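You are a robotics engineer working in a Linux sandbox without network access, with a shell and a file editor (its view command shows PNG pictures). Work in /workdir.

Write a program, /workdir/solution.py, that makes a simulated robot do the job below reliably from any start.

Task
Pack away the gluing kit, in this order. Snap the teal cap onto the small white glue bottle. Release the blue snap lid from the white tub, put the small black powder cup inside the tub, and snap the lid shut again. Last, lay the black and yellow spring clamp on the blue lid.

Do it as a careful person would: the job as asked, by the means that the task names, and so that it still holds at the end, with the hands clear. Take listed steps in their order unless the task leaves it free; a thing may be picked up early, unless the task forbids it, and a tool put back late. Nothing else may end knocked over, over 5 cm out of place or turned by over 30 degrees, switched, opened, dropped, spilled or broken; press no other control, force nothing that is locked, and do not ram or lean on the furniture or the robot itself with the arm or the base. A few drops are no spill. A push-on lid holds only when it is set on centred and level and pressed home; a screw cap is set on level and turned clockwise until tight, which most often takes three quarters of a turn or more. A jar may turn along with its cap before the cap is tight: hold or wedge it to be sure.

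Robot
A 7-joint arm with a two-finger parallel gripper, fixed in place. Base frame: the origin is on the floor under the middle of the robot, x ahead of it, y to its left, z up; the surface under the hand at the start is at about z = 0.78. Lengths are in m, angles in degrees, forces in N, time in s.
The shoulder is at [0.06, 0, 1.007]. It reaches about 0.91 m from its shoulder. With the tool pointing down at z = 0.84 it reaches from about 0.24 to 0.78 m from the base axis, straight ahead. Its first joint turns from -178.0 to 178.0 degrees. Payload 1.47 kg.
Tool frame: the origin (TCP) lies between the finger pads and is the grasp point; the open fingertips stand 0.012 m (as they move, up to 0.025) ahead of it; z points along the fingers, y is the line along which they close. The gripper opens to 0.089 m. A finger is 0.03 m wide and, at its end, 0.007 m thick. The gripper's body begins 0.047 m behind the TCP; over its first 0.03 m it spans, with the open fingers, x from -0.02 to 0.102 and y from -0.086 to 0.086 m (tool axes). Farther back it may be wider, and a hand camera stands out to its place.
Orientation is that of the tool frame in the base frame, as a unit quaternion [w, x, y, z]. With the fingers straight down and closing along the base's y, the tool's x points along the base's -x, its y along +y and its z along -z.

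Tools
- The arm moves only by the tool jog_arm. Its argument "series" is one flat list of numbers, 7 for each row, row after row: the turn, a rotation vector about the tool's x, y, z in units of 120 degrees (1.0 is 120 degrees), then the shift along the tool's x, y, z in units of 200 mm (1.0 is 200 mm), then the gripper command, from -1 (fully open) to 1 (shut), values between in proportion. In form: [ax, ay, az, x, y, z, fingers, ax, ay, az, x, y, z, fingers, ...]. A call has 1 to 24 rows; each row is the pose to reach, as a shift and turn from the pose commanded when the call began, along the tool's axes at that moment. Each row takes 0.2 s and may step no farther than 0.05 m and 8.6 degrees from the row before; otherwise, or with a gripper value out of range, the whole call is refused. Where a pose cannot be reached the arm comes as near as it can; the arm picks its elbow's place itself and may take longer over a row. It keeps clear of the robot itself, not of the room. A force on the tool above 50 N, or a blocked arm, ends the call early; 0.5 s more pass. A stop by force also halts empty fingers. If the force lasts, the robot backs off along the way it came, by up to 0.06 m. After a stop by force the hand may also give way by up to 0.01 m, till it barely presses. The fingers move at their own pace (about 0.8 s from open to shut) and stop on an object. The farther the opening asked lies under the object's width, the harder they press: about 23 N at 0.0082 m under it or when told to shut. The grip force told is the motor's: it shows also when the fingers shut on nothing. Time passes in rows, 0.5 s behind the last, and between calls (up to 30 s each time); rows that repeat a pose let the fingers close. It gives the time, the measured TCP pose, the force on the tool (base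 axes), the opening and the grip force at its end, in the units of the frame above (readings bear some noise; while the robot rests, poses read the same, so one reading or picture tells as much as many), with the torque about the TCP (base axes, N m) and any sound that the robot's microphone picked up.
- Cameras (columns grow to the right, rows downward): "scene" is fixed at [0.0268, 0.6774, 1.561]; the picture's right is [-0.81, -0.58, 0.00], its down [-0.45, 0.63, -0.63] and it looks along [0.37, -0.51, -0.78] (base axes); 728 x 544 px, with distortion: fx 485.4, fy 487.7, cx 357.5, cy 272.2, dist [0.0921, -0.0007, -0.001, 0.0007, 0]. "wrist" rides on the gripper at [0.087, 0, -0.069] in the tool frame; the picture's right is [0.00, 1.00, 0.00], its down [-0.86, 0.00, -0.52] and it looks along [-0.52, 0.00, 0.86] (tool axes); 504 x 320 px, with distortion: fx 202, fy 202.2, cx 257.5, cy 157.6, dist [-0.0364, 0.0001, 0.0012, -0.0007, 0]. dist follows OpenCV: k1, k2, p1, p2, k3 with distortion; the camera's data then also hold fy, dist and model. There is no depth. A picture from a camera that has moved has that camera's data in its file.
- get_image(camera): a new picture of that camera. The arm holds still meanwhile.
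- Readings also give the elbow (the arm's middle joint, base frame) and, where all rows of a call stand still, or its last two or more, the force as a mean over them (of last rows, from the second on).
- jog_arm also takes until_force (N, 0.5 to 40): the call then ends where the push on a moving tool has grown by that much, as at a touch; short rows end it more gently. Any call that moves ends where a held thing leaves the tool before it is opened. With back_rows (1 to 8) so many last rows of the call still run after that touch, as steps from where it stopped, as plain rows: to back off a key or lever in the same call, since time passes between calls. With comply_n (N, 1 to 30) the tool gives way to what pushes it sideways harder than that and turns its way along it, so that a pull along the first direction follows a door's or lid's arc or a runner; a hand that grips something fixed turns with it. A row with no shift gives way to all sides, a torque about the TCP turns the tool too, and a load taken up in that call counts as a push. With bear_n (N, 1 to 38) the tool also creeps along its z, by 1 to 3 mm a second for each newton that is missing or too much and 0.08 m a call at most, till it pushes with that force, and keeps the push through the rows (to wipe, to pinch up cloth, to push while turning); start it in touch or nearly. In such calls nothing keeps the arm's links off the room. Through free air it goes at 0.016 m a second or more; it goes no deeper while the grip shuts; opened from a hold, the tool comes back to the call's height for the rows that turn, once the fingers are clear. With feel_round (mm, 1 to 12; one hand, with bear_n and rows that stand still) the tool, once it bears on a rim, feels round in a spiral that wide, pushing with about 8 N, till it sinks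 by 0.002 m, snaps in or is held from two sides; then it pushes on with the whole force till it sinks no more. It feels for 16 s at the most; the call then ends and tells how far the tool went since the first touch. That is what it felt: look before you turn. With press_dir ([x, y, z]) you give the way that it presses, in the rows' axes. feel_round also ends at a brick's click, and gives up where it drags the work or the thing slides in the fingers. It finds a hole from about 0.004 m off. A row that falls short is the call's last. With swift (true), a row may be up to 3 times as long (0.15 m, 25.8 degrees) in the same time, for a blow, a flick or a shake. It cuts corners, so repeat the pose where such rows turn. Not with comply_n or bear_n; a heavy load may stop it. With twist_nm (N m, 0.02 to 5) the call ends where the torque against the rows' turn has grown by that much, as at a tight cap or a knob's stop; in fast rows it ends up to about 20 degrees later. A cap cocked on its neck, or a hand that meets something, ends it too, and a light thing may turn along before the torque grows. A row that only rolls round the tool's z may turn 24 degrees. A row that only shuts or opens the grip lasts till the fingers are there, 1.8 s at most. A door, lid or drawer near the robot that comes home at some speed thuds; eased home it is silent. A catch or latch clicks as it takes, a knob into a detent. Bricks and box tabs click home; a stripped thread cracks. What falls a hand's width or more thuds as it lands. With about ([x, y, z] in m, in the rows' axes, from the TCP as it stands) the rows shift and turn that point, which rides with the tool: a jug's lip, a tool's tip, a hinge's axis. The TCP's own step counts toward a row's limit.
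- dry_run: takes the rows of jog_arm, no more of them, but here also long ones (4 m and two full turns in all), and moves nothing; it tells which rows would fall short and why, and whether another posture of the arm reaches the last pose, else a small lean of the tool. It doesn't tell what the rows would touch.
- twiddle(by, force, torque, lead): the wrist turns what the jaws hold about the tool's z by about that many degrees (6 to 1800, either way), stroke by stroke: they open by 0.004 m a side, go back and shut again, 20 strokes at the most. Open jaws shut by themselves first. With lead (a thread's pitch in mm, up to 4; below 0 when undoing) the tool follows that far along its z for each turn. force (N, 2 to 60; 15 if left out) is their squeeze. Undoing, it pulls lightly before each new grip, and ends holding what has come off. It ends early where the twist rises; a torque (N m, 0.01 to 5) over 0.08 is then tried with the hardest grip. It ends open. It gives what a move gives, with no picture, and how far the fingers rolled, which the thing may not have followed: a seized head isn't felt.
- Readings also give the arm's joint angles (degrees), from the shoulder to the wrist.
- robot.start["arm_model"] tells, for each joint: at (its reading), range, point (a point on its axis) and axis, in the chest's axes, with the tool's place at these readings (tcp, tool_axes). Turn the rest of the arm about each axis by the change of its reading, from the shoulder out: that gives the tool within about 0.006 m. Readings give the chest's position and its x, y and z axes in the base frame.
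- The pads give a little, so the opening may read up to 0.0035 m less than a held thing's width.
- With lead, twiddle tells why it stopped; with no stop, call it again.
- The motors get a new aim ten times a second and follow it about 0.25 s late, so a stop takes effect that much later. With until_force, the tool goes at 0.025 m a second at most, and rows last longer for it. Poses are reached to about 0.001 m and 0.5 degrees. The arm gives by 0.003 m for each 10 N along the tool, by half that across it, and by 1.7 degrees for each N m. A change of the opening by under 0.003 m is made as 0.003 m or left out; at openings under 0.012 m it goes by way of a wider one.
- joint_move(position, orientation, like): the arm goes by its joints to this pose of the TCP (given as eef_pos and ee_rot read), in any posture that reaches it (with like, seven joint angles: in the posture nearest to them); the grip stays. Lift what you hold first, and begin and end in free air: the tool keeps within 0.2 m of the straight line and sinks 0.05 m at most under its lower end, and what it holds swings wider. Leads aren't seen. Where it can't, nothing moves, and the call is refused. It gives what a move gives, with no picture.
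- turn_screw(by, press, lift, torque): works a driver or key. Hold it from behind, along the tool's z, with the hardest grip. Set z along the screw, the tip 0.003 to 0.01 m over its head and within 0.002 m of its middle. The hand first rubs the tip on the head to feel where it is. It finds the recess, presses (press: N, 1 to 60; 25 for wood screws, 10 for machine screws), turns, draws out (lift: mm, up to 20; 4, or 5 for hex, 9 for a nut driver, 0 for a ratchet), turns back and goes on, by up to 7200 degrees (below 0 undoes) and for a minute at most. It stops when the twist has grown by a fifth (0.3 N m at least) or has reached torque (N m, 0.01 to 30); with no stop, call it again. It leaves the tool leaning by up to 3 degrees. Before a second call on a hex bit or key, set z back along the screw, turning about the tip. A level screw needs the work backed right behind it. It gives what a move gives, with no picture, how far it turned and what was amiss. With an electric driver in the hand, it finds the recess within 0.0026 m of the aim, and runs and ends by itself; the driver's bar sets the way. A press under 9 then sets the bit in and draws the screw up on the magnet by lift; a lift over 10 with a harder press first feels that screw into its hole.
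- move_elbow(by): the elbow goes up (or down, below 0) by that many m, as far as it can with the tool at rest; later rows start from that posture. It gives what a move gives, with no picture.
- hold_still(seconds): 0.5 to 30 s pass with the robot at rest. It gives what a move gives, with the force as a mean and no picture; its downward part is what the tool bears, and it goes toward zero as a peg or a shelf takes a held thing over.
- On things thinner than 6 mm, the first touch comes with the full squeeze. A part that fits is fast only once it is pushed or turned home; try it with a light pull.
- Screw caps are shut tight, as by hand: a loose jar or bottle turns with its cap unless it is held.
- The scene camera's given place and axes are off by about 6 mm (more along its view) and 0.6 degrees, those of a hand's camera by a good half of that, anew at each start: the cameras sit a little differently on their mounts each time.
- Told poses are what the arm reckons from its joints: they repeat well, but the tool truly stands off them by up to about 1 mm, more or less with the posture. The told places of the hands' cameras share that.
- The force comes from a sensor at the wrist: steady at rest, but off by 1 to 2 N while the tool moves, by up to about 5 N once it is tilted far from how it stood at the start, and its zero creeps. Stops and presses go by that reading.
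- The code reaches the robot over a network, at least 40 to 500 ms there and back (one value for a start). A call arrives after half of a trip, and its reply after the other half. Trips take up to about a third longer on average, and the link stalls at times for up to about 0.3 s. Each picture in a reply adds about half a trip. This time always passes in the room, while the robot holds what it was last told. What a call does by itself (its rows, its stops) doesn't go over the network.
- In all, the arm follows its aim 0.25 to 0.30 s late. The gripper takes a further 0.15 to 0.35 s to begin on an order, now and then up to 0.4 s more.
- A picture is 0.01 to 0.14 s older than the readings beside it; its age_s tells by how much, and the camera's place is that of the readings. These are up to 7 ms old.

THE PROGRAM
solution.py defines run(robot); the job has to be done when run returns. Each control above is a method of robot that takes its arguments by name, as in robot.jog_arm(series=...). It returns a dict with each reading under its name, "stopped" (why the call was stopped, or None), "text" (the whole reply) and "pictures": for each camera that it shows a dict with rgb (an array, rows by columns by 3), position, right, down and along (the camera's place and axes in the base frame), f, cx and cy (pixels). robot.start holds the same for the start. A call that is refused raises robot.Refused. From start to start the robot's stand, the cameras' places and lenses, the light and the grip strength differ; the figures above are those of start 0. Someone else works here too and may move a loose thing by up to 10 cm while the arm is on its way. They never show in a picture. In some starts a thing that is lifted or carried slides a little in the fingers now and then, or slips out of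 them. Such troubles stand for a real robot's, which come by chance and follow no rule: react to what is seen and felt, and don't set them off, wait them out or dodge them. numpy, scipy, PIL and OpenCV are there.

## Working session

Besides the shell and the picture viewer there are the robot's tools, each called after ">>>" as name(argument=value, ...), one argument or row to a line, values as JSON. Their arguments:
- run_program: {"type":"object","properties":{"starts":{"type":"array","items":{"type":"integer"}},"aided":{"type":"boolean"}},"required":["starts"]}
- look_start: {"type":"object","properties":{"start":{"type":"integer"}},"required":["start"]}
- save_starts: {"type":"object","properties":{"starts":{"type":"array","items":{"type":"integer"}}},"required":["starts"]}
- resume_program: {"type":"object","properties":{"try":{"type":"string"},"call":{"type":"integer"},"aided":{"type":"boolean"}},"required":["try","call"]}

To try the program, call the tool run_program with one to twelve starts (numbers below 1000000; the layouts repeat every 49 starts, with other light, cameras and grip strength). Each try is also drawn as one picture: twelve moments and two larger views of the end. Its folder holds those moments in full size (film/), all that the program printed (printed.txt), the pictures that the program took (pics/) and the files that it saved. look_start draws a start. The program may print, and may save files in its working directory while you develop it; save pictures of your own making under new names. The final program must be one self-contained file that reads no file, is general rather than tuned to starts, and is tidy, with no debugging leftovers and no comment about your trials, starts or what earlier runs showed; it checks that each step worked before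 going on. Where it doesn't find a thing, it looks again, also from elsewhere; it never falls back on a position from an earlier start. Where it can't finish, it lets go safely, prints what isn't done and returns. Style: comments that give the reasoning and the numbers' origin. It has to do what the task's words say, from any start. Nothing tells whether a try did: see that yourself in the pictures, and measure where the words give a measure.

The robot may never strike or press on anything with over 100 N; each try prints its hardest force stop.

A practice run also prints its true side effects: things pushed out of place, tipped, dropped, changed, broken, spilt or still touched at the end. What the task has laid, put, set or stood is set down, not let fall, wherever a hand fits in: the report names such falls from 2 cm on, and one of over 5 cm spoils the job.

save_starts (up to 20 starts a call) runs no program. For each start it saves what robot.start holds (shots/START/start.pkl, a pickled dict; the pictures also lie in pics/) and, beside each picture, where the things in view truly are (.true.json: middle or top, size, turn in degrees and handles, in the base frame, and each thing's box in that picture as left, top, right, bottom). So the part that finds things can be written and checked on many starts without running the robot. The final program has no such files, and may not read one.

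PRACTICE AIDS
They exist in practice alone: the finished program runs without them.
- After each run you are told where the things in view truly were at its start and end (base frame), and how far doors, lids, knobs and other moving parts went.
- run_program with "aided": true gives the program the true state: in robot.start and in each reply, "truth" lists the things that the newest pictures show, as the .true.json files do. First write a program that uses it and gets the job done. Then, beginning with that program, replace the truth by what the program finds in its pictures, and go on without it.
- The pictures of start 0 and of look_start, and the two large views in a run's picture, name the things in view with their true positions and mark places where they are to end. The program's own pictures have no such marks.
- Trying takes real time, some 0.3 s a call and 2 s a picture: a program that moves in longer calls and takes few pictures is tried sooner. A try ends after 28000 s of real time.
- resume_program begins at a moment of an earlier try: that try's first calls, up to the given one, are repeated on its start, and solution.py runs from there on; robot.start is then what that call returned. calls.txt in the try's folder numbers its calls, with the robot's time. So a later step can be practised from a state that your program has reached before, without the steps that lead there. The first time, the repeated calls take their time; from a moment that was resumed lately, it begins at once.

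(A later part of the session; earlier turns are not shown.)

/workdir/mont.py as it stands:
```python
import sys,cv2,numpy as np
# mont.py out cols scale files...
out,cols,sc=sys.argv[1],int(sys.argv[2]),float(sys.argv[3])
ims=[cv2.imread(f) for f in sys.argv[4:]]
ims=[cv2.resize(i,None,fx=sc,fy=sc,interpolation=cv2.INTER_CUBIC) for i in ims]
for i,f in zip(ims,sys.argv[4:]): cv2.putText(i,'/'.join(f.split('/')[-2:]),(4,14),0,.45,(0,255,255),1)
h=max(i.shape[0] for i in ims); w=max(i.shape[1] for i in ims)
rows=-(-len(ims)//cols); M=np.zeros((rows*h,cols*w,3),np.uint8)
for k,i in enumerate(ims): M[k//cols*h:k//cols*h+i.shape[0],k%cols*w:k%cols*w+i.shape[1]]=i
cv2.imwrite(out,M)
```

```bash
cd /workdir && cat src/z_dev.py; cat build.sh last.sh; ls runs | tail -20; cat runs/039_start13/log.txt
```

```text
# ===== development wrapper (not part of the final program) =====
import json, time as _time, sys as _sys
_log = open('log.txt', 'w', buffering=1)
_print = print; _calls = open('calls.log', 'w', buffering=1)
_NAMES = {CAP: ('glue cap', .014), BOTTLE: ('instant glue bottle', .043), CUP: ('small powder cup', .016), TUB: ('soda tub', .035), LID: ('tub lid', .005), CLAMP: ('spring clamp', .012)}
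_T, _V, _S = {}, [], dict(t=0, n=0, job=None)
def print(*a):
    _print(*a, file=_log); _print(*a)
def _note(*a): _print('%6.1f #%d' % (_S['t'], _S['n']), *a, file=_log)
def _true(thing):
    n, h = _NAMES[thing]
    if n not in _T: return None
    t = _T[n]; p = np.array(t['centre']) - UP * h
    if thing is CLAMP: p = p - heading(t['yaw'] + 90) * .022
    return p
def _err(thing, pose):
    p = _true(thing)
    if p is None or pose is None: return ''
    return 'err %s tilt %s' % (np.round((pose[:3] - p) * 1e3, 1), _T[_NAMES[thing][0]]['tilt'])
class _Robot:
    def __init__(s, r): s.r = r; s.start = r.start; s.Refused = r.Refused; s.see(r.start)
    def see(s, r):
        _S['t'] = r.get('time_s', _S['t'])
        for t in r.get('truth') or []:
            if 'yaw' in t and 'size' in t: _T[t['name']] = {k: t[k] for k in ('centre', 'yaw', 'tilt')}
    def __getattr__(s, name):
        def call(**k):
            _S['n'] += 1
            r = getattr(s.r, name)(**k); s.see(r)
            _print('#%d %.1f' % (_S['n'], _S['t']), name, len(k.get('series', [])) // 7, {a: b for a, b in k.items() if a in ('until_force', 'bear_n')}, r.get('eef_pos'), 'F', r.get('wrist_force'), 'w', r.get('grip_width'), (r.get('stopped') or '')[:60], file=_calls)
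            h = [x for x in r['text'].split('\n') if x.startswith('heard') or 'left the tool' in x]
            if h: _note('SOUND', h, r.get('stopped'))
            if name == 'dry_run' and 'fall short' in r['text']: _note('dry', r['text'][:200].replace('\n', ' '))
            if name == 'get_image':
                p = r['pictures'][k['camera']]; a = _S['job'].arm; nm = 'v%03d' % len(_V)
                cv2.imwrite(nm + '.png', p['rgb'][..., ::-1])
                _V.append(dict(name=nm, tag=k['camera'], cam={k: np.array(v).tolist() for k, v in p.items() if k != 'rgb'}, p=a.p.tolist(), R=a.axes.tolist(), width=a.width, yaw=a.yaw, pitch=a.pitch, T=dict(_T), mount=_S['job'].mount.tolist(), held=_S['job'].held and _S['job'].held.name))
                json.dump(_V, open('views.json', 'w'))
            return r
        return call
_search = search
def search(views, thing, near, radius):
    t = _time.process_time(); s, p = _search(views, thing, near, radius)
    _note('  search', thing.name, 'v%d' % (len(_V) - 1), 'score %.2f' % s, None if p is None else np.round(p, 3), _err(thing, p), '%.1fs' % (_time.process_time() - t))
    return s, p
def _wrap(cls, name, after):
    f = getattr(cls, name)
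    def g(self, *a, **k):
        try: r = f(self, *a, **k)
        except Exception as e:
            _note('  !', name, repr(e)[:150], _hand(_S['job']) if _S['job'] else ''); raise
        m = after(self, a, r)
        if m is not None: _note(name, m)
        return r
    setattr(cls, name, g)
def _hand(j): a = j.arm; return 'p %s yaw %.0f(%.0f) pitch %.1f w %.4f f %.0f' % (np.round(a.p - UP * j.table, 4), a.yaw, a.yaw - azimuth(a.p), a.pitch, a.width, a.squeeze)
_wrap(Job, 'approach', lambda j, a, r: '%s %s | %s' % (a[0].name, _err(a[0], j.poses[a[0]]), _hand(j)))
_wrap(Job, 'touch', lambda j, a, r: '%s off %.1f mm' % (a[2], (j.arm.p[2] - a[0]) * 1e3))
_wrap(Job, 'check_grip', lambda j, a, r: '%s seat %s pitch %.1f %s' % (j.held.name, np.round(j.seat[:3] * 1e3, 1), j.laying(STILL, 0, 0)[2], _err(j.held, reframed(j.seat, j.arm.axes, j.arm.p))))
_wrap(Job, 'find_kit', lambda j, a, r: 'table %.4f mount %s %s marks %d' % (j.table, np.round(j.mount[:3] * 1e3, 1), np.round(np.degrees(j.mount[3:]), 2), len(j.marks)))
_wrap(Job, 'parking_stance', lambda j, a, r: str(r))
_wrap(Job, 'cup_in_tub', lambda j, a, r: str(r))
_wrap(Job, 'leave', lambda j, a, r: ' '.join('%s %s t%s' % (n[-3:], t['centre'], t['tilt']) for n, t in _T.items() if n in [x[0] for x in _NAMES.values()]))
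_wrap(Arm, 'grip', lambda s, a, r: '%s -> w %.4f f %.1f' % (a[0], s.width, s.squeeze))
_refine = refine
def refine(views, thing, pose, slack, *a, **k):
    p = _refine(views, thing, pose, slack, *a, **k)
    if thing is LID and tuple(slack) == (0.004, 0.004, 0, 0, 0, 0):
        j = _S['job']; t = _true(LID)
        _note('  depth %.1f' % (apart(p, j.arm.p) * 1e3), '' if t is None else 'true %.1f rel %.1f' % (apart(t, j.arm.p) * 1e3, (j.arm.yaw - _T['tub lid']['yaw'] + 11.25) % 22.5 - 11.25))
    return p
_like = View.likeness
def _likeness(self, thing, pose, shifts):
    r = _like(self, thing, pose, shifts)
    if _sys._getframe(1).f_code.co_name == 'approach': _note('  confirm', thing.name, 'edged %.2f seen %.2f' % (r[0, 0] / max(r[2, 0], 1e-6), r[2, 0]))
    return r
View.likeness = _likeness
_init = Job.__init__
def _new(self, robot): _S['job'] = self; _init(self, robot)
Job.__init__ = _new
_run = run
def run(robot):
    _run(_Robot(robot)); _note('END cpu %.0f' % _time.process_time(), 'pictures', len(_V))
#!/bin/bash
cd /workdir; cat src/a_arm.py src/b_see.py src/c_job.py "$@" > solution.py; python -c "import ast;ast.parse(open('solution.py').read())"; wc -l solution.py
#!/bin/bash
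d=$(ls -d /workdir/runs/* | tail -${1:-1} | head -1); cat $d/log.txt 2>/dev/null || cat $d/printed.txt
029_start9
030_start16
031_start13
031_start16
031_start2
031_start5
032_start1
033_start1
034_start11
034_start13
034_start16
034_start6
035_start16
036_start6
037_start13
038_start11
039_start11
039_start13
039_start15
039_start6
   0.0 #1   search blue lid v0 score 0.80 [0.405 0.268 0.846 0.007 0.007 0.   ] err [2.3 6.3 3. ] tilt 0 2.7s
  22.8 #16   search blue lid v7 score 0.84 [0.404 0.262 0.841 0.012 0.025 0.   ] err [ 0.9  0.4 -2.2] tilt 0 4.2s
  40.0 #21   search blue lid v9 score 0.86 [ 0.403  0.262  0.84  -0.008  0.014  0.   ] err [-0.1  0.2 -2.8] tilt 0 0.7s
  45.1 #25   confirm blue lid edged 0.93 seen 0.77
  46.7 #26 approach blue lid err [-0.1  0.1 -2.6] tilt 0 | p [0.4025 0.2623 0.1292] yaw 217(180) pitch -0.3 w 0.0000 f 22
  52.7 #28 touch the top of the blue lid off 0.4 mm
  54.5 #29 leave tle [0.643, 0.135, 0.823] t0 tub [0.403, 0.262, 0.815] t0 cup [0.509, 0.368, 0.796] t0 amp [0.25, 0.531, 0.792] t2 lid [0.403, 0.262, 0.848] t0 cap [0.573, 0.064, 0.794] t0
  77.8 #41   search teal cap v14 score 0.71 [0.572 0.065 0.78  0.    0.    0.   ] err [-0.6  1.   0.4] tilt 0 3.9s
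  77.8 #41   search glue bottle v14 score 0.55 [0.644 0.135 0.78  0.    0.    0.   ] err [0.9 0.1 0.4] tilt 0 1.6s
  77.8 #41   search powder cup v14 score 0.84 [0.508 0.369 0.78  0.    0.    0.   ] err [-1.   1.3  0.4] tilt 0 1.4s
  77.8 #41   search spring clamp v14 score 0.69 [ 0.234  0.515  0.78   0.     0.    -0.782] err [-0.4 -0.   0.4] tilt 2 0.6s
  77.8 #41 find_kit table 0.7804 mount [ 0.4  2.7 -2.3] [-0.28  0.11  0.06] marks 2887
  97.4 #47   search glue bottle v16 score 0.72 [0.644 0.135 0.78  0.    0.    0.   ] err [ 0.5 -0.3  0.4] tilt 0 0.2s
 101.8 #51   search teal cap v18 score 0.60 [0.573 0.065 0.78  0.    0.    0.   ] err [-0.4  0.6  0.4] tilt 0 0.7s
 110.5 #56   confirm teal cap edged 0.79 seen 1.00
 115.2 #58 approach teal cap err [-0.3  0.3  0.4] tilt 0 | p [0.5734 0.0644 0.0382] yaw 187(180) pitch 0.0 w 0.0400 f 0
 118.2 #60 grip 0 -> w 0.0136 f 27.4
 120.6 #62 check_grip teal cap seat [-0.7 -0.1 38.3] pitch -0.1 err [0.2 0.1 1.1] tilt 0
 124.5 #66 check_grip teal cap seat [-2.6  0.1 40.3] pitch 0.9 err [-2.  -0.1 -1.2] tilt 0
 124.5 #66   confirm glue bottle edged 0.77 seen 0.93
 128.2 #68 approach glue bottle err [ 0.5 -0.3  0.4] tilt 0 | p [0.6465 0.1351 0.1154] yaw 193(180) pitch 0.8 w 0.0136 f 28
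 132.0 #70 touch the teal cap off -1.7 mm
 135.0 #72 grip 0.04 -> w 0.0396 f 0.0
 136.7 #73 leave tle [0.646, 0.135, 0.823] t0 tub [0.403, 0.262, 0.815] t0 cup [0.509, 0.368, 0.796] t0 amp [0.25, 0.531, 0.792] t2 lid [0.403, 0.262, 0.848] t0 cap [0.646, 0.135, 0.861] t0
 140.2 #77   search teal cap v23 score 0.69 [0.645 0.135 0.847 0.    0.    0.   ] err [-0.7  0.3  0.4] tilt 0 0.7s
 145.0 #81   confirm teal cap edged 0.91 seen 0.62
 146.7 #82 approach teal cap err [-0.6  0.2  0.4] tilt 0 | p [0.6461 0.1354 0.1349] yaw 193(180) pitch -0.2 w 0.0000 f 23
 151.2 #84 touch the top of the teal cap off -0.7 mm
 160.2 #89 SOUND ['heard: snap'] None
 164.5 #91 leave tle [0.646, 0.135, 0.823] t0 tub [0.403, 0.262, 0.815] t0 cup [0.509, 0.368, 0.796] t0 amp [0.25, 0.531, 0.792] t2 lid [0.403, 0.262, 0.848] t0 cap [0.646, 0.135, 0.86] t0
 168.9 #95   search blue lid v26 score 0.87 [0.403 0.263 0.843 0.004 0.022 0.   ] err [-0.1  0.5  0.1] tilt 0 0.8s
 181.2 #100   confirm blue lid edged 0.89 seen 1.00
 187.7 #102 approach blue lid err [-0.1  0.5  0.1] tilt 0 | p [0.4068 0.2494 0.0437] yaw 287(252) pitch -77.9 w 0.0884 f 0
 191.4 #104 grip 0 -> w 0.0784 f 27.5
 199.5 #109 SOUND ['heard: pop'] None
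 206.8 #112 grip 0.089 -> w 0.0888 f 0.1
 213.4 #115 leave tle [0.646, 0.135, 0.823] t0 tub [0.403, 0.264, 0.815] t0 cup [0.509, 0.368, 0.796] t0 amp [0.25, 0.531, 0.792] t2 lid [0.403, 0.264, 0.849] t0 cap [0.646, 0.135, 0.86] t0
 218.9 #119   search blue lid v29 score 0.87 [0.403 0.264 0.844 0.003 0.018 0.   ] err [-0.4  0.3  0.4] tilt 0 0.7s
 225.3 #123   confirm blue lid edged 0.91 seen 1.00
 232.2 #126 approach blue lid err [3.6 0.1 0.4] tilt 0 | p [0.4249 0.2609 0.076 ] yaw 173(137) pitch 0.0 w 0.0888 f 0
 235.6 #128 grip 0.083 -> w 0.0888 f 16.5
 235.6 #129   depth 26.4 true 26.5 rel -8.5
Setback: the lid doesn't sit deep enough in the jaws
 239.0 #131 grip 0.089 -> w 0.0888 f 0.1
 242.7 #133 leave tle [0.646, 0.135, 0.823] t0 tub [0.4, 0.264, 0.815] t0 cup [0.509, 0.368, 0.796] t0 amp [0.25, 0.531, 0.792] t2 lid [0.399, 0.264, 0.849] t0 cap [0.646, 0.135, 0.86] t0
 247.2 #137   search blue lid v33 score 0.86 [0.399 0.264 0.845 0.013 0.015 0.   ] err [0.2 0.  0.7] tilt 0 0.7s
 253.3 #141   confirm blue lid edged 0.91 seen 1.00
 260.2 #144 approach blue lid err [ 1.2 -0.1 -0.4] tilt 0 | p [0.4222 0.2659 0.0757] yaw 184(147) pitch 0.3 w 0.0888 f 0
 263.8 #146 grip 0.083 -> w 0.0888 f 16.5
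 263.8 #147   depth 24.7 true 24.5 rel 5.6
 265.9 #149 check_grip blue lid seat [-24.6   0.3  11.8] pitch 0.3 err [-0.4 -0.1  0.2] tilt 0
 265.9 #150 parking_stance (array([0.57236892, 0.26189699, 0.80712345]), np.float64(174.42192628773697), np.float64(0.2900067867123945))
 277.7 #154 touch the blue lid off 0.8 mm
 280.6 #156 grip 0.089 -> w 0.0888 f 0.1
 284.7 #158 leave tle [0.646, 0.135, 0.823] t0 tub [0.398, 0.264, 0.815] t0 cup [0.509, 0.368, 0.796] t0 amp [0.25, 0.531, 0.792] t2 lid [0.547, 0.265, 0.785] t0 cap [0.646, 0.135, 0.86] t0
 288.8 #162   search white tub v38 score 0.79 [0.397 0.264 0.78  0.    0.    0.   ] err [-0.7  0.2  0.4] tilt 0 0.2s
 288.8 #162 cup_in_tub False
 293.4 #166   search powder cup v40 score 0.78 [0.508 0.369 0.78  0.    0.    0.   ] err [-0.8  1.1  0.4] tilt 0 0.2s
 299.7 #170   confirm powder cup edged 0.66 seen 0.77
 306.0 #173 approach powder cup err [-0.6  1.1  0.4] tilt 0 | p [0.5085 0.3687 0.044 ] yaw 219(180) pitch -0.1 w 0.0224 f 0
 308.8 #175 grip 0.036 -> w 0.0360 f 0.0
 311.1 #177 check_grip powder cup seat [ 0.1 -0.2 43.9] pitch -0.1 err [ 0.6  1.  -0.2] tilt 1
 315.5 #181 check_grip powder cup seat [ 0.1 -0.2 43.9] pitch -0.1 err [-0.5  0.4 -0. ] tilt 0
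 315.5 #181   confirm white tub edged 0.79 seen 0.63
 322.8 #184 approach white tub err [-0.6  0.2  0.4] tilt 0 | p [0.3972 0.2646 0.0611] yaw 240(202) pitch -0.1 w 0.0360 f 0
 326.8 #186 touch the powder cup off -1.2 mm
 329.6 #188 grip 0.022 -> w 0.0216 f 0.0
 331.8 #189 leave tle [0.646, 0.135, 0.823] t0 tub [0.398, 0.264, 0.815] t0 cup [0.398, 0.264, 0.806] t3 amp [0.25, 0.531, 0.792] t2 lid [0.547, 0.265, 0.785] t0 cap [0.646, 0.135, 0.86] t0
 335.4 #193   search white tub v45 score 0.78 [0.397 0.264 0.78  0.    0.    0.   ] err [-0.7  0.4  0.4] tilt 0 0.2s
 335.4 #193 cup_in_tub True
 339.9 #197   search blue lid v47 score 0.88 [0.547 0.265 0.781 0.01  0.011 0.   ] err [-0.   0.2  0.5] tilt 0 0.7s
 348.1 #201   confirm blue lid edged 0.90 seen 1.00
 355.0 #204 approach blue lid err [2.1 1.1 0. ] tilt 0 | p [0.567  0.276  0.0147] yaw 209(180) pitch 0.1 w 0.0888 f 0
 358.4 #206 grip 0.083 -> w 0.0888 f 16.5
 358.4 #207   depth 24.8 true 25.2 rel -4.3
 361.5 #208 SOUND ['heard: thud', 'stopped in row 8: the held thing left the tool; the commanded pose is now the measured one'] stopped in row 8: the held thing left the tool; the commanded pose is now the measured one
Setback: the held thing slipped out of the fingers
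 363.1 #209 leave tle [0.646, 0.135, 0.823] t0 tub [0.398, 0.264, 0.815] t0 cup [0.398, 0.264, 0.806] t3 amp [0.25, 0.531, 0.792] t2 lid [0.509, 0.244, 0.785] t0 cap [0.646, 0.135, 0.86] t0
 366.6 #213   search blue lid v51 score 0.87 [0.508 0.245 0.78  0.027 0.005 0.   ] err [-0.6  0.8  0.4] tilt 0 0.6s
 371.0 #217   search blue lid v53 score 0.87 [0.508 0.245 0.78  0.014 0.028 0.   ] err [-0.5  0.9  0.1] tilt 0 0.7s
 379.3 #221   confirm blue lid edged 0.90 seen 1.00
 387.3 #225 approach blue lid err [2.6 1.8 0.2] tilt 0 | p [0.5264 0.2595 0.0141] yaw 220(190) pitch 0.1 w 0.0888 f 0
 390.1 #227 grip 0.083 -> w 0.0832 f 0.4
Setback: the fingers got no hold of the blue lid
 393.0 #229 grip 0.089 -> w 0.0888 f 0.1
 397.2 #231 leave tle [0.646, 0.135, 0.823] t0 tub [0.398, 0.264, 0.815] t0 cup [0.398, 0.264, 0.806] t2 amp [0.25, 0.531, 0.792] t2 lid [0.501, 0.238, 0.785] t0 cap [0.646, 0.135, 0.86] t0
 400.9 #235   search blue lid v56 score 0.87 [0.501 0.239 0.781 0.019 0.007 0.   ] err [0.  0.9 0.9] tilt 0 0.7s
 409.1 #239   confirm blue lid edged 0.90 seen 1.00
 416.0 #242 approach blue lid err [2.1 1.8 0.4] tilt 0 | p [0.5202 0.2508 0.0146] yaw 213(185) pitch 0.1 w 0.0888 f 0
 419.4 #244 grip 0.083 -> w 0.0888 f 16.7
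 419.4 #245   depth 24.8 true 25.4 rel 7.4
 422.2 #247 check_grip blue lid seat [-24.8  -0.1  14.8] pitch 0.3 err [0.7 0.9 0.8] tilt 0
 429.0 #252 check_grip blue lid seat [-24.8  -0.1  14.8] pitch 0.3 err [-0.1 -0.3  0.6] tilt 8
 429.0 #252   confirm white tub edged 0.96 seen 0.52
 437.0 #257 approach white tub err [ 4.5 -4.7  0.4] tilt 0 | p [0.4129 0.249  0.0832] yaw 133(98) pitch 0.9 w 0.0888 f 17
 439.5 #259   ! touch Setback('the blue lid is not at the height it should be') p [0.4131 0.2491 0.083 ] yaw 133(98) pitch 0.9 w 0.0888 f 17
Setback: the blue lid is not at the height it should be
 454.7 #266 grip 0.089 -> w 0.0888 f 0.0
 458.7 #268 leave tle [0.646, 0.135, 0.823] t0 tub [0.393, 0.269, 0.815] t0 cup [0.394, 0.268, 0.806] t2 amp [0.25, 0.531, 0.792] t2 lid [0.499, 0.237, 0.785] t0 cap [0.646, 0.135, 0.86] t0
 462.4 #272   search blue lid v62 score 0.87 [0.498 0.238 0.78  0.013 0.028 0.   ] err [-0.6  0.8  0.2] tilt 0 0.7s
 470.7 #276   confirm blue lid edged 0.91 seen 1.00
 477.6 #279 approach blue lid err [0.5 0.7 0.1] tilt 0 | p [0.5202 0.2464 0.0145] yaw 203(175) pitch -0.3 w 0.0888 f 0
 481.0 #281 grip 0.083 -> w 0.0888 f 16.7
 481.0 #282   depth 24.1 true 24.2 rel -4.0
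 483.9 #284 check_grip blue lid seat [-24.1   0.4  15.1] pitch -0.3 err [ 0.4 -0.5  0.7] tilt 1
 487.9 #288 check_grip blue lid seat [-24.1   0.4  15.1] pitch -0.3 err [-0.8 -0.6  0. ] tilt 8
 487.9 #288   confirm white tub edged 0.37 seen 0.51
 497.0 #294 approach white tub err [ 4.4 -4.7  0.4] tilt 0 | p [0.4187 0.2683 0.0837] yaw 190(153) pitch -0.2 w 0.0888 f 16
 499.7 #296   ! touch Setback('the blue lid is not at the height it should be') p [0.419  0.2688 0.0836] yaw 190(154) pitch -0.2 w 0.0888 f 17
Setback: the blue lid is not at the height it should be
 514.9 #304 grip 0.089 -> w 0.0888 f 0.0
 519.1 #306 leave tle [0.646, 0.135, 0.823] t0 tub [0.393, 0.269, 0.815] t0 cup [0.394, 0.268, 0.805] t1 amp [0.25, 0.531, 0.792] t2 lid [0.497, 0.238, 0.785] t0 cap [0.646, 0.135, 0.86] t0
 522.6 #310   search blue lid v68 score 0.87 [0.497 0.238 0.78  0.005 0.025 0.   ] err [ 0.2 -0.1 -0.1] tilt 0 0.7s
 532.1 #315   confirm blue lid edged 0.90 seen 1.00
 539.0 #318 approach blue lid err [ 1.4 -0.3 -0.2] tilt 0 | p [0.5172 0.2492 0.015 ] yaw 208(180) pitch -0.2 w 0.0888 f 0
 542.4 #320 grip 0.083 -> w 0.0888 f 16.8
 542.4 #321   depth 23.5 true 23.8 rel 2.5
 545.3 #323 check_grip blue lid seat [-23.5   0.6  15.7] pitch -0.4 err [ 0.8 -0.6  0.1] tilt 0
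 549.4 #327 check_grip blue lid seat [-23.5   0.6  15.7] pitch -0.4 err [-0.5 -0.9 -0.3] tilt 8
 549.4 #327   confirm white tub edged 0.30 seen 0.49
 556.9 #332 approach white tub err [ 6.4 -3.6  0.4] tilt 0 | p [0.4183 0.2703 0.0842] yaw 195(158) pitch 0.4 w 0.0888 f 16
 559.6 #334   ! touch Setback('the blue lid is not at the height it should be') p [0.4189 0.2704 0.0842] yaw 195(158) pitch 0.4 w 0.0888 f 16
Setback: the blue lid is not at the height it should be
 573.8 #341 grip 0.089 -> w 0.0888 f 0.1
 578.1 #343 leave tle [0.646, 0.135, 0.823] t0 tub [0.391, 0.268, 0.815] t0 cup [0.393, 0.267, 0.805] t0 amp [0.25, 0.531, 0.792] t2 lid [0.494, 0.237, 0.785] t0 cap [0.646, 0.135, 0.86] t0
 581.8 #347   search blue lid v74 score 0.87 [0.494 0.237 0.78  0.014 0.015 0.   ] err [-0.1  0.1  0.4] tilt 0 0.7s
 590.1 #351   confirm blue lid edged 0.91 seen 1.00
 599.2 #356 approach blue lid err [ 3.   0.9 -0.1] tilt 0 | p [0.5161 0.2437 0.0148] yaw 197(169) pitch -0.1 w 0.0888 f 0
 602.1 #358 grip 0.083 -> w 0.0884 f 16.0
 602.1 #359   depth 26.2 true 26.4 rel 10.9
 605.0 #361 check_grip blue lid seat [-26.2   0.4  15.4] pitch -0.0 err [ 0.  -0.4 -0.4] tilt 0
 609.2 #365 check_grip blue lid seat [-26.2   0.4  15.4] pitch -0.0 err [-0.8 -0.6  0.1] tilt 8
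 609.2 #365   confirm white tub edged 0.40 seen 0.52
 616.9 #370 approach white tub err [ 6.4 -3.6  0.4] tilt 0 | p [0.4223 0.2671 0.0837] yaw 184(147) pitch 0.3 w 0.0876 f 17
 619.6 #372   ! touch Setback('the blue lid is not at the height it should be') p [0.4228 0.2681 0.0832] yaw 184(148) pitch 0.4 w 0.0876 f 16
Setback: the blue lid is not at the height it should be
 634.7 #380 grip 0.089 -> w 0.0888 f 0.1
 638.9 #382 leave tle [0.646, 0.135, 0.823] t0 tub [0.391, 0.267, 0.815] t0 cup [0.392, 0.267, 0.805] t0 amp [0.25, 0.531, 0.792] t2 lid [0.49, 0.235, 0.785] t0 cap [0.646, 0.135, 0.86] t0
 642.4 #386   search blue lid v80 score 0.87 [0.49  0.236 0.78  0.009 0.023 0.   ] err [-0.3  0.9  0.3] tilt 0 0.7s
 650.6 #390   confirm blue lid edged 0.91 seen 1.00
 657.6 #393 approach blue lid err [ 0.8 -0.3 -0.2] tilt 0 | p [0.5127 0.2403 0.0148] yaw 191(163) pitch 0.4 w 0.0888 f 0
 661.0 #395 grip 0.083 -> w 0.0888 f 16.6
 661.0 #396   depth 24.6 true 25.1 rel 4.6
 663.9 #398 check_grip blue lid seat [-24.6   0.3  15.5] pitch -0.3 err [0.2 0.4 0.2] tilt 0
 668.0 #402 check_grip blue lid seat [-24.6   0.3  15.5] pitch -0.3 err [-0.4 -0.7  0.4] tilt 8
 668.0 #402   confirm white tub edged 0.38 seen 0.50
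 675.7 #407 approach white tub err [ 7.4 -3.7  0.4] tilt 0 | p [0.42   0.2635 0.0836] yaw 178(142) pitch 0.0 w 0.0888 f 16
 678.5 #409   ! touch Setback('the blue lid is not at the height it should be') p [0.421  0.2641 0.0837] yaw 178(142) pitch 0.1 w 0.0888 f 16
Setback: the blue lid is not at the height it should be
 692.5 #416 grip 0.089 -> w 0.0888 f 0.2
 696.7 #418 leave tle [0.646, 0.135, 0.823] t0 tub [0.39, 0.268, 0.815] t0 cup [0.392, 0.267, 0.805] t0 amp [0.25, 0.531, 0.792] t2 lid [0.489, 0.236, 0.785] t0 cap [0.646, 0.135, 0.86] t0
 700.6 #422   search blue lid v86 score 0.87 [0.488 0.236 0.78  0.007 0.023 0.   ] err [-0.6  0.4  0.2] tilt 0 0.7s
 710.0 #427   confirm blue lid edged 0.91 seen 1.00
 718.1 #431 approach blue lid err [ 1.5  1.2 -0.1] tilt 0 | p [0.5098 0.2453 0.0142] yaw 203(175) pitch -0.1 w 0.0888 f 0
 721.5 #433 grip 0.083 -> w 0.0888 f 16.8
 721.5 #434   depth 24.7 true 25.0 rel -4.6
 724.4 #436 check_grip blue lid seat [-24.6   0.6  15.2] pitch 0.0 err [1.9 1.  0.3] tilt 1
 728.5 #440 check_grip blue lid seat [-24.6   0.6  15.2] pitch 0.0 err [1.7 0.4 0.3] tilt 8
 728.5 #440   confirm white tub edged 0.33 seen 0.51
 736.1 #445 approach white tub err [ 8.4 -2.6  0.4] tilt 0 | p [0.4194 0.2691 0.0843] yaw 190(153) pitch 1.2 w 0.0876 f 16
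 738.8 #447   ! touch Setback('the blue lid is not at the height it should be') p [0.4202 0.2695 0.0837] yaw 190(153) pitch 1.0 w 0.0876 f 15
Setback: the blue lid is not at the height it should be
 752.7 #454 grip 0.089 -> w 0.0888 f 0.0
 756.8 #456 leave tle [0.646, 0.135, 0.823] t0 tub [0.389, 0.267, 0.815] t0 cup [0.391, 0.266, 0.805] t0 amp [0.25, 0.531, 0.792] t2 lid [0.486, 0.234, 0.785] t0 cap [0.646, 0.135, 0.86] t0
 760.3 #460   search blue lid v92 score 0.87 [0.485 0.234 0.78  0.011 0.02  0.   ] err [-0.5  0.2  0.4] tilt 0 0.6s
 768.5 #464   confirm blue lid edged 0.93 seen 1.00
 775.2 #467 approach blue lid err [ 0.5  0.  -0.3] tilt 0 | p [0.5085 0.2362 0.0148] yaw 186(158) pitch 0.1 w 0.0888 f 0
 778.6 #469 grip 0.083 -> w 0.0888 f 16.0
 778.6 #470   depth 24.2 true 23.8 rel 4.2
 781.5 #472 check_grip blue lid seat [-24.2   0.3  15.9] pitch -0.5 err [ 0.3  0.2 -0.3] tilt 0
 785.5 #476 check_grip blue lid seat [-24.2   0.3  15.9] pitch -0.5 err [-0.8 -0.3  0.1] tilt 7
 785.5 #476   confirm white tub edged 0.35 seen 0.50
 793.3 #481 approach white tub err [ 8.4 -2.6  0.4] tilt 0 | p [0.418  0.2705 0.0841] yaw 196(159) pitch -0.2 w 0.0888 f 17
 795.9 #483   ! touch Setback('the blue lid is not at the height it should be') p [0.4189 0.2707 0.0845] yaw 196(159) pitch -0.3 w 0.0888 f 17
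Setback: the blue lid is not at the height it should be
 809.8 #490 grip 0.089 -> w 0.0888 f 0.1
 813.8 #492 leave tle [0.646, 0.135, 0.823] t0 tub [0.389, 0.267, 0.815] t0 cup [0.391, 0.266, 0.805] t0 amp [0.25, 0.531, 0.792] t2 lid [0.48, 0.233, 0.785] t0 cap [0.646, 0.135, 0.86] t0
 817.5 #496   search blue lid v98 score 0.87 [0.48  0.233 0.781 0.004 0.011 0.   ] err [0.3 0.3 0.6] tilt 0 0.6s
 825.8 #500   confirm blue lid edged 0.92 seen 1.00
 833.6 #504 approach blue lid err [3.3 1.1 0. ] tilt 0 | p [0.5023 0.2398 0.0144] yaw 197(169) pitch 0.1 w 0.0888 f 0
 837.2 #506 grip 0.083 -> w 0.0840 f 3.4
Setback: the fingers got no hold of the blue lid
 839.9 #508 grip 0.089 -> w 0.0888 f 0.0
 844.1 #510 leave tle [0.646, 0.135, 0.823] t0 tub [0.389, 0.267, 0.815] t0 cup [0.391, 0.266, 0.805] t0 amp [0.25, 0.531, 0.792] t2 lid [0.471, 0.23, 0.785] t0 cap [0.646, 0.135, 0.86] t0
Not done: snap the lid shut; lay the clamp on the lid
 845.7 #511 END cpu 36 pictures 100
```

```bash
cd /workdir && cat runs/039_start11/log.txt
```

```text
   0.0 #1   search blue lid v0 score 0.79 [0.44  0.166 0.845 0.018 0.021 0.   ] err [1.6 9.6 1.8] tilt 0 2.1s
  22.0 #16   search blue lid v7 score 0.83 [ 0.439  0.151  0.846 -0.006 -0.017  0.   ] err [ 0.9 -4.9  2.6] tilt 0 4.2s
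  39.4 #21   search blue lid v9 score 0.88 [0.441 0.151 0.846 0.012 0.014 0.   ] err [ 2.7 -4.8  3.1] tilt 0 0.7s
  44.7 #25   confirm blue lid edged 0.92 seen 0.75
  46.4 #26 approach blue lid err [ 2.7 -4.9  3.1] tilt 0 | p [0.4402 0.1516 0.1289] yaw 201(180) pitch 0.4 w 0.0000 f 17
  52.3 #28 touch the top of the blue lid off 0.1 mm
  54.1 #29 leave tle [0.679, 0.029, 0.823] t0 tub [0.439, 0.156, 0.815] t0 cup [0.544, 0.262, 0.796] t0 amp [0.285, 0.425, 0.792] t2 lid [0.439, 0.156, 0.848] t0 cap [0.608, -0.042, 0.794] t0
  77.7 #41   search teal cap v14 score 0.77 [ 0.608 -0.042  0.78   0.     0.     0.   ] err [ 0.4 -0.4  0.1] tilt 0 3.9s
  77.7 #41   search glue bottle v14 score 0.61 [0.679 0.028 0.78  0.    0.    0.   ] err [ 0.5 -1.   0.1] tilt 0 1.6s
  77.7 #41   search powder cup v14 score 0.84 [0.544 0.262 0.78  0.    0.    0.   ] err [0.4 0.2 0.1] tilt 0 1.4s
  77.7 #41   search spring clamp v14 score 0.69 [ 0.27   0.409  0.78   0.     0.    -0.788] err [ 0.9 -0.4  0.1] tilt 2 0.4s
  77.7 #41 find_kit table 0.7801 mount [-5.5 -1.   2.8] [ 0.04 -0.17 -0.04] marks 2968
  95.5 #46   search glue bottle v16 score 0.68 [0.679 0.028 0.78  0.    0.    0.   ] err [-0.4 -1.   0.1] tilt 0 0.3s
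  99.6 #50   search teal cap v18 score 0.67 [ 0.608 -0.042  0.78   0.     0.     0.   ] err [-0.2 -0.5  0.1] tilt 0 0.7s
 107.0 #54   confirm teal cap edged 0.88 seen 1.00
 111.7 #56 approach teal cap err [-0.2 -0.6  0.1] tilt 0 | p [ 0.6077 -0.0426  0.038 ] yaw 176(180) pitch -0.0 w 0.0400 f 0
 114.5 #58 grip 0 -> w 0.0135 f 21.0
 116.4 #59 SOUND ['stopped in row 6: the held thing left the tool; the commanded pose is now the measured one'] stopped in row 6: the held thing left the tool; the commanded pose is now the measured one
Setback: the held thing slipped out of the fingers
 118.0 #60 leave tle [0.679, 0.029, 0.823] t0 tub [0.439, 0.156, 0.815] t0 cup [0.544, 0.262, 0.796] t0 amp [0.285, 0.425, 0.792] t2 lid [0.439, 0.156, 0.848] t0 cap [0.605, -0.071, 0.786] t91
 121.3 #64   search glue bottle v21 score 0.67 [0.679 0.028 0.78  0.    0.    0.   ] err [-0.4 -1.1  0.1] tilt 0 0.2s
 125.9 #68   search teal cap v23 score 0.69 [ 0.604 -0.058  0.786  1.606  0.     0.   ] err [-0.5 13.3 13.6] tilt 91 6.5s
 141.6 #72   confirm teal cap edged 0.71 seen 1.00
 146.4 #74 approach teal cap err [-0.7 13.8 13.6] tilt 91 | p [ 0.6036 -0.0755  0.025 ] yaw 90(98) pitch 0.2 w 0.0400 f 0
 149.5 #76 grip 0 -> w 0.0132 f 21.3
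 152.2 #78 check_grip teal cap seat [-18.2  -0.6  19.8] pitch -91.8 err [ 0.1 12.8 13.6] tilt 92
 166.2 #86   ! approach Setback('the hand met something on its way') p [0.6587 0.0171 0.1175] yaw 193(191) pitch -92.5 w 0.0132 f 21
Setback: the hand met something on its way
 183.8 #93 grip 0.04 -> w 0.0400 f 0.0
 186.2 #94 leave tle [0.679, 0.029, 0.823] t0 tub [0.439, 0.156, 0.815] t0 cup [0.544, 0.262, 0.796] t0 amp [0.285, 0.425, 0.792] t2 lid [0.439, 0.156, 0.848] t0 cap [0.604, -0.07, 0.786] t91
 192.1 #98   search glue bottle v27 score 0.69 [0.679 0.028 0.78  0.    0.    0.   ] err [-0.3 -1.   0.1] tilt 0 0.3s
 196.3 #102   search teal cap v29 score 0.64 [ 0.603 -0.057  0.786  1.606  0.     0.   ] err [-0.7 13.4 13.6] tilt 91 6.5s
 212.0 #106   confirm teal cap edged 0.77 seen 1.00
 216.7 #108 approach teal cap err [-0.5 13.8 13.6] tilt 91 | p [ 0.6042 -0.0743  0.0253] yaw 90(98) pitch 0.3 w 0.0400 f 0
 220.0 #110 grip 0 -> w 0.0132 f 20.7
 222.7 #112 check_grip teal cap seat [-18.1   0.8  20. ] pitch -91.7 err [-0.5 13.9 12.7] tilt 91
 231.2 #116   ! approach Setback('the hand met something on its way') p [0.6581 0.0216 0.125 ] yaw 187(185) pitch -92.3 w 0.0132 f 21
Setback: the hand met something on its way
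 237.8 #119 SOUND ['heard: thud', 'stopped in row 1: the held thing left the tool; the commanded pose is now the measured one'] stopped in row 1: the held thing left the tool; the commanded pose is now the measured one
Setback: the held thing slipped out of the fingers
 239.3 #120 leave tle [0.679, 0.029, 0.823] t0 tub [0.439, 0.156, 0.815] t0 cup [0.544, 0.262, 0.796] t0 amp [0.285, 0.425, 0.792] t2 lid [0.439, 0.156, 0.848] t0 cap [0.55, -0.116, 0.786] t91
 245.0 #124   search glue bottle v33 score 0.71 [0.679 0.028 0.78  0.    0.    0.   ] err [-0.4 -1.1  0.1] tilt 0 0.2s
 249.4 #128   search teal cap v35 score 0.67 [ 0.532 -0.11   0.786  0.     1.606  0.   ] err [-18.4   6.3  13.6] tilt 91 6.3s
 259.8 #132   search teal cap v37 score 0.58 [ 0.53  -0.114  0.786 -0.416  1.551  0.   ] err [-20.    1.8  13.6] tilt 91 6.3s
 273.6 #136   confirm teal cap edged 0.41 seen 1.00
 278.4 #138 approach teal cap err [-19.6   1.3  13.6] tilt 91 | p [ 0.5479 -0.1097  0.0252] yaw 195(208) pitch 0.2 w 0.0400 f 0
 281.5 #140 grip 0 -> w 0.0135 f 20.4
 284.1 #142 check_grip teal cap seat [-18.1   0.3  20. ] pitch -91.8 err [-17.   -5.2  12.9] tilt 91
 288.7 #144   ! approach Setback('the arm was stopped: stopped in row 14: the arm was blocked; the commanded pose is now the measured one') p [0.6558 0.0269 0.1384] yaw 183(180) pitch -92.1 w 0.0135 f 21
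Setback: the arm was stopped: stopped in row 14: the arm was blocked; the commanded pose is now the measured one
 306.2 #152 grip 0.04 -> w 0.0405 f 0.1
 308.6 #153 leave tle [0.679, 0.029, 0.823] t0 tub [0.439, 0.156, 0.815] t0 cup [0.544, 0.262, 0.796] t0 amp [0.285, 0.425, 0.792] t2 lid [0.439, 0.156, 0.848] t0 cap [0.547, -0.11, 0.786] t91
 312.7 #157   search glue bottle v41 score 0.69 [0.679 0.028 0.78  0.    0.    0.   ] err [-0.1 -1.   0.1] tilt 0 0.3s
 317.6 #161   search teal cap v43 score 0.69 [ 0.533 -0.114  0.786 -0.416  1.551  0.   ] err [-13.9  -4.3  13.6] tilt 91 6.7s
 331.9 #165   confirm teal cap edged 0.75 seen 1.00
 338.0 #168 approach teal cap err [-14.2  -4.1  13.6] tilt 91 | p [ 0.5499 -0.1096  0.0258] yaw 195(208) pitch 0.3 w 0.0405 f 0
 341.1 #170 grip 0 -> w 0.0132 f 21.2
 343.7 #172 check_grip teal cap seat [-17.6  -0.2  20.3] pitch -91.7 err [-14.5  -3.5  13.1] tilt 91
 348.3 #174   ! approach Setback('the arm was stopped: stopped in row 14: the arm was blocked; the commanded pose is now the measured one') p [0.6581 0.0226 0.1368] yaw 193(191) pitch -91.9 w 0.0132 f 21
Setback: the arm was stopped: stopped in row 14: the arm was blocked; the commanded pose is now the measured one
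 364.6 #181 grip 0.04 -> w 0.0405 f 0.0
 367.0 #182 leave tle [0.679, 0.029, 0.823] t0 tub [0.439, 0.156, 0.815] t0 cup [0.544, 0.262, 0.796] t0 amp [0.285, 0.425, 0.792] t2 lid [0.439, 0.156, 0.848] t0 cap [0.547, -0.11, 0.786] t91
 371.6 #186   search glue bottle v47 score 0.71 [0.679 0.028 0.78  0.    0.    0.   ] err [-0.3 -0.7  0.1] tilt 0 0.2s
 377.0 #190   search teal cap v49 score 0.68 [ 0.533 -0.115  0.786 -0.416  1.551  0.   ] err [-13.5  -4.6  13.6] tilt 91 6.6s
 391.4 #194   confirm teal cap edged 0.79 seen 1.00
 396.2 #196 approach teal cap err [-13.9  -4.6  13.6] tilt 91 | p [ 0.5509 -0.1105  0.0258] yaw 195(208) pitch -0.3 w 0.0405 f 0
 399.3 #198 grip 0 -> w 0.0132 f 21.3
 401.9 #200 check_grip teal cap seat [-18.2  -0.5  20.4] pitch -91.7 err [-14.6  -3.4  13. ] tilt 91
 406.5 #202   ! approach Setback('the arm was stopped: stopped in row 14: the arm was blocked; the commanded pose is now the measured one') p [0.6563 0.0251 0.1368] yaw 188(185) pitch -91.9 w 0.0132 f 21
Setback: the arm was stopped: stopped in row 14: the arm was blocked; the commanded pose is now the measured one
 424.1 #210 grip 0.04 -> w 0.0400 f 0.0
 426.6 #211 leave tle [0.679, 0.029, 0.823] t0 tub [0.439, 0.156, 0.815] t0 cup [0.544, 0.262, 0.796] t0 amp [0.285, 0.425, 0.792] t2 lid [0.439, 0.156, 0.848] t0 cap [0.546, -0.112, 0.786] t91
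 430.7 #215   search glue bottle v53 score 0.69 [0.679 0.028 0.78  0.    0.    0.   ] err [-0.1 -1.   0.1] tilt 0 0.3s
 435.5 #219   search teal cap v55 score 0.66 [ 0.532 -0.116  0.786 -0.416  1.551  0.   ] err [-13.6  -4.4  13.6] tilt 91 6.4s
 449.4 #223   confirm teal cap edged 0.77 seen 1.00
 454.2 #225 approach teal cap err [-13.9  -4.1  13.6] tilt 91 | p [ 0.5492 -0.1114  0.0261] yaw 195(208) pitch 0.0 w 0.0400 f 0
 457.3 #227 grip 0 -> w 0.0132 f 21.6
 459.9 #229 check_grip teal cap seat [-17.7  -0.1  20.8] pitch -92.0 err [-14.3  -3.6  12.8] tilt 92
 470.2 #233   ! approach Setback('the hand met something on its way') p [0.6543 0.0188 0.1447] yaw 200(198) pitch -93.0 w 0.0132 f 21
Setback: the hand met something on its way
 489.7 #241 grip 0.04 -> w 0.0405 f 0.1
 492.2 #242 leave tle [0.679, 0.029, 0.823] t0 tub [0.439, 0.156, 0.815] t0 cup [0.544, 0.262, 0.796] t0 amp [0.285, 0.425, 0.792] t2 lid [0.439, 0.156, 0.848] t0 cap [0.546, -0.112, 0.786] t91
 496.0 #246   search glue bottle v59 score 0.69 [0.679 0.028 0.78  0.    0.    0.   ] err [-0.4 -0.9  0.1] tilt 0 0.2s
 501.0 #250   search teal cap v61 score 0.67 [ 0.532 -0.116  0.786 -0.416  1.551  0.   ] err [-13.8  -4.3  13.6] tilt 91 6.7s
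 515.2 #254   confirm teal cap edged 0.79 seen 1.00
 519.9 #256 approach teal cap err [-14.1  -4.1  13.6] tilt 91 | p [ 0.5487 -0.1111  0.0258] yaw 195(208) pitch 0.1 w 0.0400 f 0
 523.0 #258 grip 0 -> w 0.0132 f 20.6
 525.7 #260 check_grip teal cap seat [-17.4   0.4  20.3] pitch -91.9 err [-14.   -5.1  13.6] tilt 91
 532.9 #264   ! approach Setback('the hand met something on its way') p [0.6576 0.0285 0.139 ] yaw 183(180) pitch -93.3 w 0.0132 f 21
Setback: the hand met something on its way
 549.5 #271 grip 0.04 -> w 0.0405 f 0.0
 551.9 #272 leave tle [0.679, 0.029, 0.823] t0 tub [0.441, 0.158, 0.815] t0 cup [0.544, 0.262, 0.796] t0 amp [0.285, 0.425, 0.792] t2 lid [0.441, 0.158, 0.848] t0 cap [0.546, -0.112, 0.786] t91
 555.7 #276   search glue bottle v65 score 0.68 [0.679 0.028 0.78  0.    0.    0.   ] err [-0.1 -0.9  0.1] tilt 0 0.2s
 560.5 #280   search teal cap v67 score 0.66 [ 0.533 -0.116  0.786 -0.416  1.551  0.   ] err [-13.2  -4.4  13.6] tilt 91 6.7s
 575.0 #284   confirm teal cap edged 0.74 seen 1.00
 582.2 #288 approach teal cap err [-13.8  -4.4  13.6] tilt 91 | p [ 0.549  -0.1118  0.0248] yaw 195(208) pitch -0.0 w 0.0405 f 0
 585.5 #290 grip 0 -> w 0.0132 f 20.5
 588.1 #292 check_grip teal cap seat [-17.5   0.1  19.6] pitch -92.1 err [-13.6  -4.   13.8] tilt 92
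 594.6 #296 check_grip teal cap seat [-17.5   0.1  19.6] pitch -92.1 err [ 0.6 -0.5 -0.4] tilt 1
 594.6 #296   confirm glue bottle edged 0.82 seen 0.28
 602.9 #301   ! approach Setback('the hand met something on its way') p [0.6576 0.0279 0.1229] yaw 195(192) pitch -94.8 w 0.0132 f 21
Setback: the hand met something on its way
 619.0 #308 grip 0.04 -> w 0.0400 f 0.0
 621.5 #309 leave tle [0.679, 0.029, 0.823] t0 tub [0.441, 0.158, 0.815] t0 cup [0.544, 0.262, 0.796] t0 amp [0.285, 0.425, 0.792] t2 lid [0.441, 0.158, 0.848] t0 cap [0.545, -0.113, 0.786] t91
Not done: snap the cap onto the bottle; release the lid and take it off; put the powder cup into the tub; snap the lid shut; lay the clamp on the lid
 623.1 #310 END cpu 83 pictures 71
```

```bash
cd /workdir && ls runs/039_start13 | head -20; ls runs/039_start13/film; python mont.py /tmp/m1.png 3 1.0 runs/039_start13/v059.png runs/039_start13/v060.png runs/039_start13/v065.png runs/039_start13/v066.png runs/039_start13/v071.png runs/039_start13/v072.png; sed -n 245,262p runs/039_start13/calls.log; sed -n 284,298p runs/039_start13/calls.log
```

```text
calls.log
calls.txt
film
film.png
log.txt
pics
printed.txt
solution.py
v000.png
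v001.png
v002.png
v003.png
v004.png
v005.png
v006.png
v007.png
v008.png
v009.png
v010.png
v011.png
00_0s.png
01_38s.png
02_66s.png
03_109s.png
04_151s.png
05_217s.png
06_274s.png
07_379s.png
08_526s.png
09_686s.png
10_760s.png
11_846s.png
#245 419.4 get_image 0 {} None F None w None 
#246 422.2 jog_arm 8 {} [0.5205, 0.2504, 0.8906] F [-0.4, -0.1, -0.5] w 0.0888 
#247 422.2 get_image 0 {} None F None w None 
#248 422.2 dry_run 4 {} None F None w None 
#249 426.2 jog_arm 12 {} [0.4175, 0.2421, 0.8903] F [-0.2, 0.0, -0.3] w 0.0888 
#250 427.8 jog_arm 3 {'until_force': 6} [0.4192, 0.242, 0.8764] F [-0.2, -0.1, -0.2] w 0.0888 
#251 429.0 jog_arm 2 {'until_force': 6} [0.4181, 0.2422, 0.8767] F [-0.4, -0.2, -0.2] w 0.0888 
#252 429.0 get_image 0 {} None F None w None 
#253 430.8 jog_arm 2 {} [0.4179, 0.2411, 0.8764] F [-0.5, 0.1, -0.2] w 0.0888 
#254 432.8 jog_arm 5 {'until_force': 2.5} [0.4185, 0.2422, 0.8639] F [-0.4, 0.0, -0.2] w 0.0888 
#255 434.2 jog_arm 3 {'until_force': 2.5} [0.4132, 0.2464, 0.8635] F [-0.1, -0.2, -0.5] w 0.0888 
#256 435.6 jog_arm 3 {'until_force': 2.5} [0.4132, 0.2482, 0.8631] F [-0.3, -0.4, 0.1] w 0.0888 stopped in row 3: the force on the tool changed by as much a
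#257 437.0 jog_arm 2 {'until_force': 3.0} [0.4129, 0.249, 0.8636] F [-0.5, -0.1, 0.2] w 0.0888 stopped in row 2: the force on the tool changed by as much a
#258 438.2 jog_arm 5 {'until_force': 2.5} [0.413, 0.2489, 0.8634] F [-0.3, -0.3, -0.3] w 0.0888 stopped in row 2: the force on the tool changed by as much a
#259 439.5 jog_arm 5 {'until_force': 3.0} [0.4131, 0.2491, 0.8634] F [-0.2, -0.4, -0.1] w 0.0888 stopped in row 2: the force on the tool changed by as much a
#260 440.9 jog_arm 3 {} [0.4137, 0.2483, 0.8902] F [-0.3, -0.2, -0.3] w 0.0888 
#261 444.2 jog_arm 12 {} [0.5196, 0.2513, 0.8902] F [-0.3, -0.2, -0.3] w 0.0888 
#262 448.0 jog_arm 9 {'until_force': 6} [0.5197, 0.2504, 0.82] F [-0.2, -0.1, -0.1] w 0.0888 
#284 483.9 get_image 0 {} None F None w None 
#285 483.9 dry_run 1 {} None F None w None 
#286 486.4 jog_arm 5 {} [0.4263, 0.2695, 0.8889] F [-0.1, 0.1, 0.0] w 0.0888 
#287 487.9 jog_arm 3 {'until_force': 6} [0.4267, 0.2701, 0.8777] F [-0.1, 0.1, 0.1] w 0.0888 
#288 487.9 get_image 0 {} None F None w None 
#289 489.6 jog_arm 2 {} [0.4267, 0.2703, 0.8777] F [-0.1, 0.0, -0.1] w 0.0888 
#290 491.4 jog_arm 5 {'until_force': 2.5} [0.4268, 0.2692, 0.8638] F [-0.1, 0.0, 0.0] w 0.0888 
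#291 492.6 jog_arm 2 {'until_force': 2.5} [0.4272, 0.2706, 0.8641] F [-0.1, -0.2, -0.1] w 0.0888 
#292 494.1 jog_arm 3 {'until_force': 2.5} [0.4198, 0.2686, 0.8653] F [0.1, 0.0, 0.3] w 0.0888 
#293 495.6 jog_arm 3 {'until_force': 2.5} [0.4187, 0.2684, 0.8641] F [-0.3, 0.1, 1.0] w 0.0888 stopped in row 3: the force on the tool changed by as much a
#294 497.0 jog_arm 2 {'until_force': 3.0} [0.4187, 0.2683, 0.8641] F [-0.2, -0.2, 0.7] w 0.0888 stopped in row 2: the force on the tool changed by as much a
#295 498.3 jog_arm 5 {'until_force': 2.5} [0.4189, 0.2687, 0.864] F [-0.6, -0.2, 0.4] w 0.0888 stopped in row 2: the force on the tool changed by as much a
#296 499.7 jog_arm 5 {'until_force': 3.0} [0.419, 0.2688, 0.864] F [-0.3, -0.1, 0.3] w 0.0888 stopped in row 3: the force on the tool changed by as much a
#297 501.1 jog_arm 3 {} [0.4192, 0.2687, 0.8906] F [-0.4, 0.2, -0.3] w 0.0888 
#298 503.1 jog_arm 6 {} [0.5199, 0.2468, 0.8905] F [-0.3, 0.1, 0.2] w 0.0888 
```

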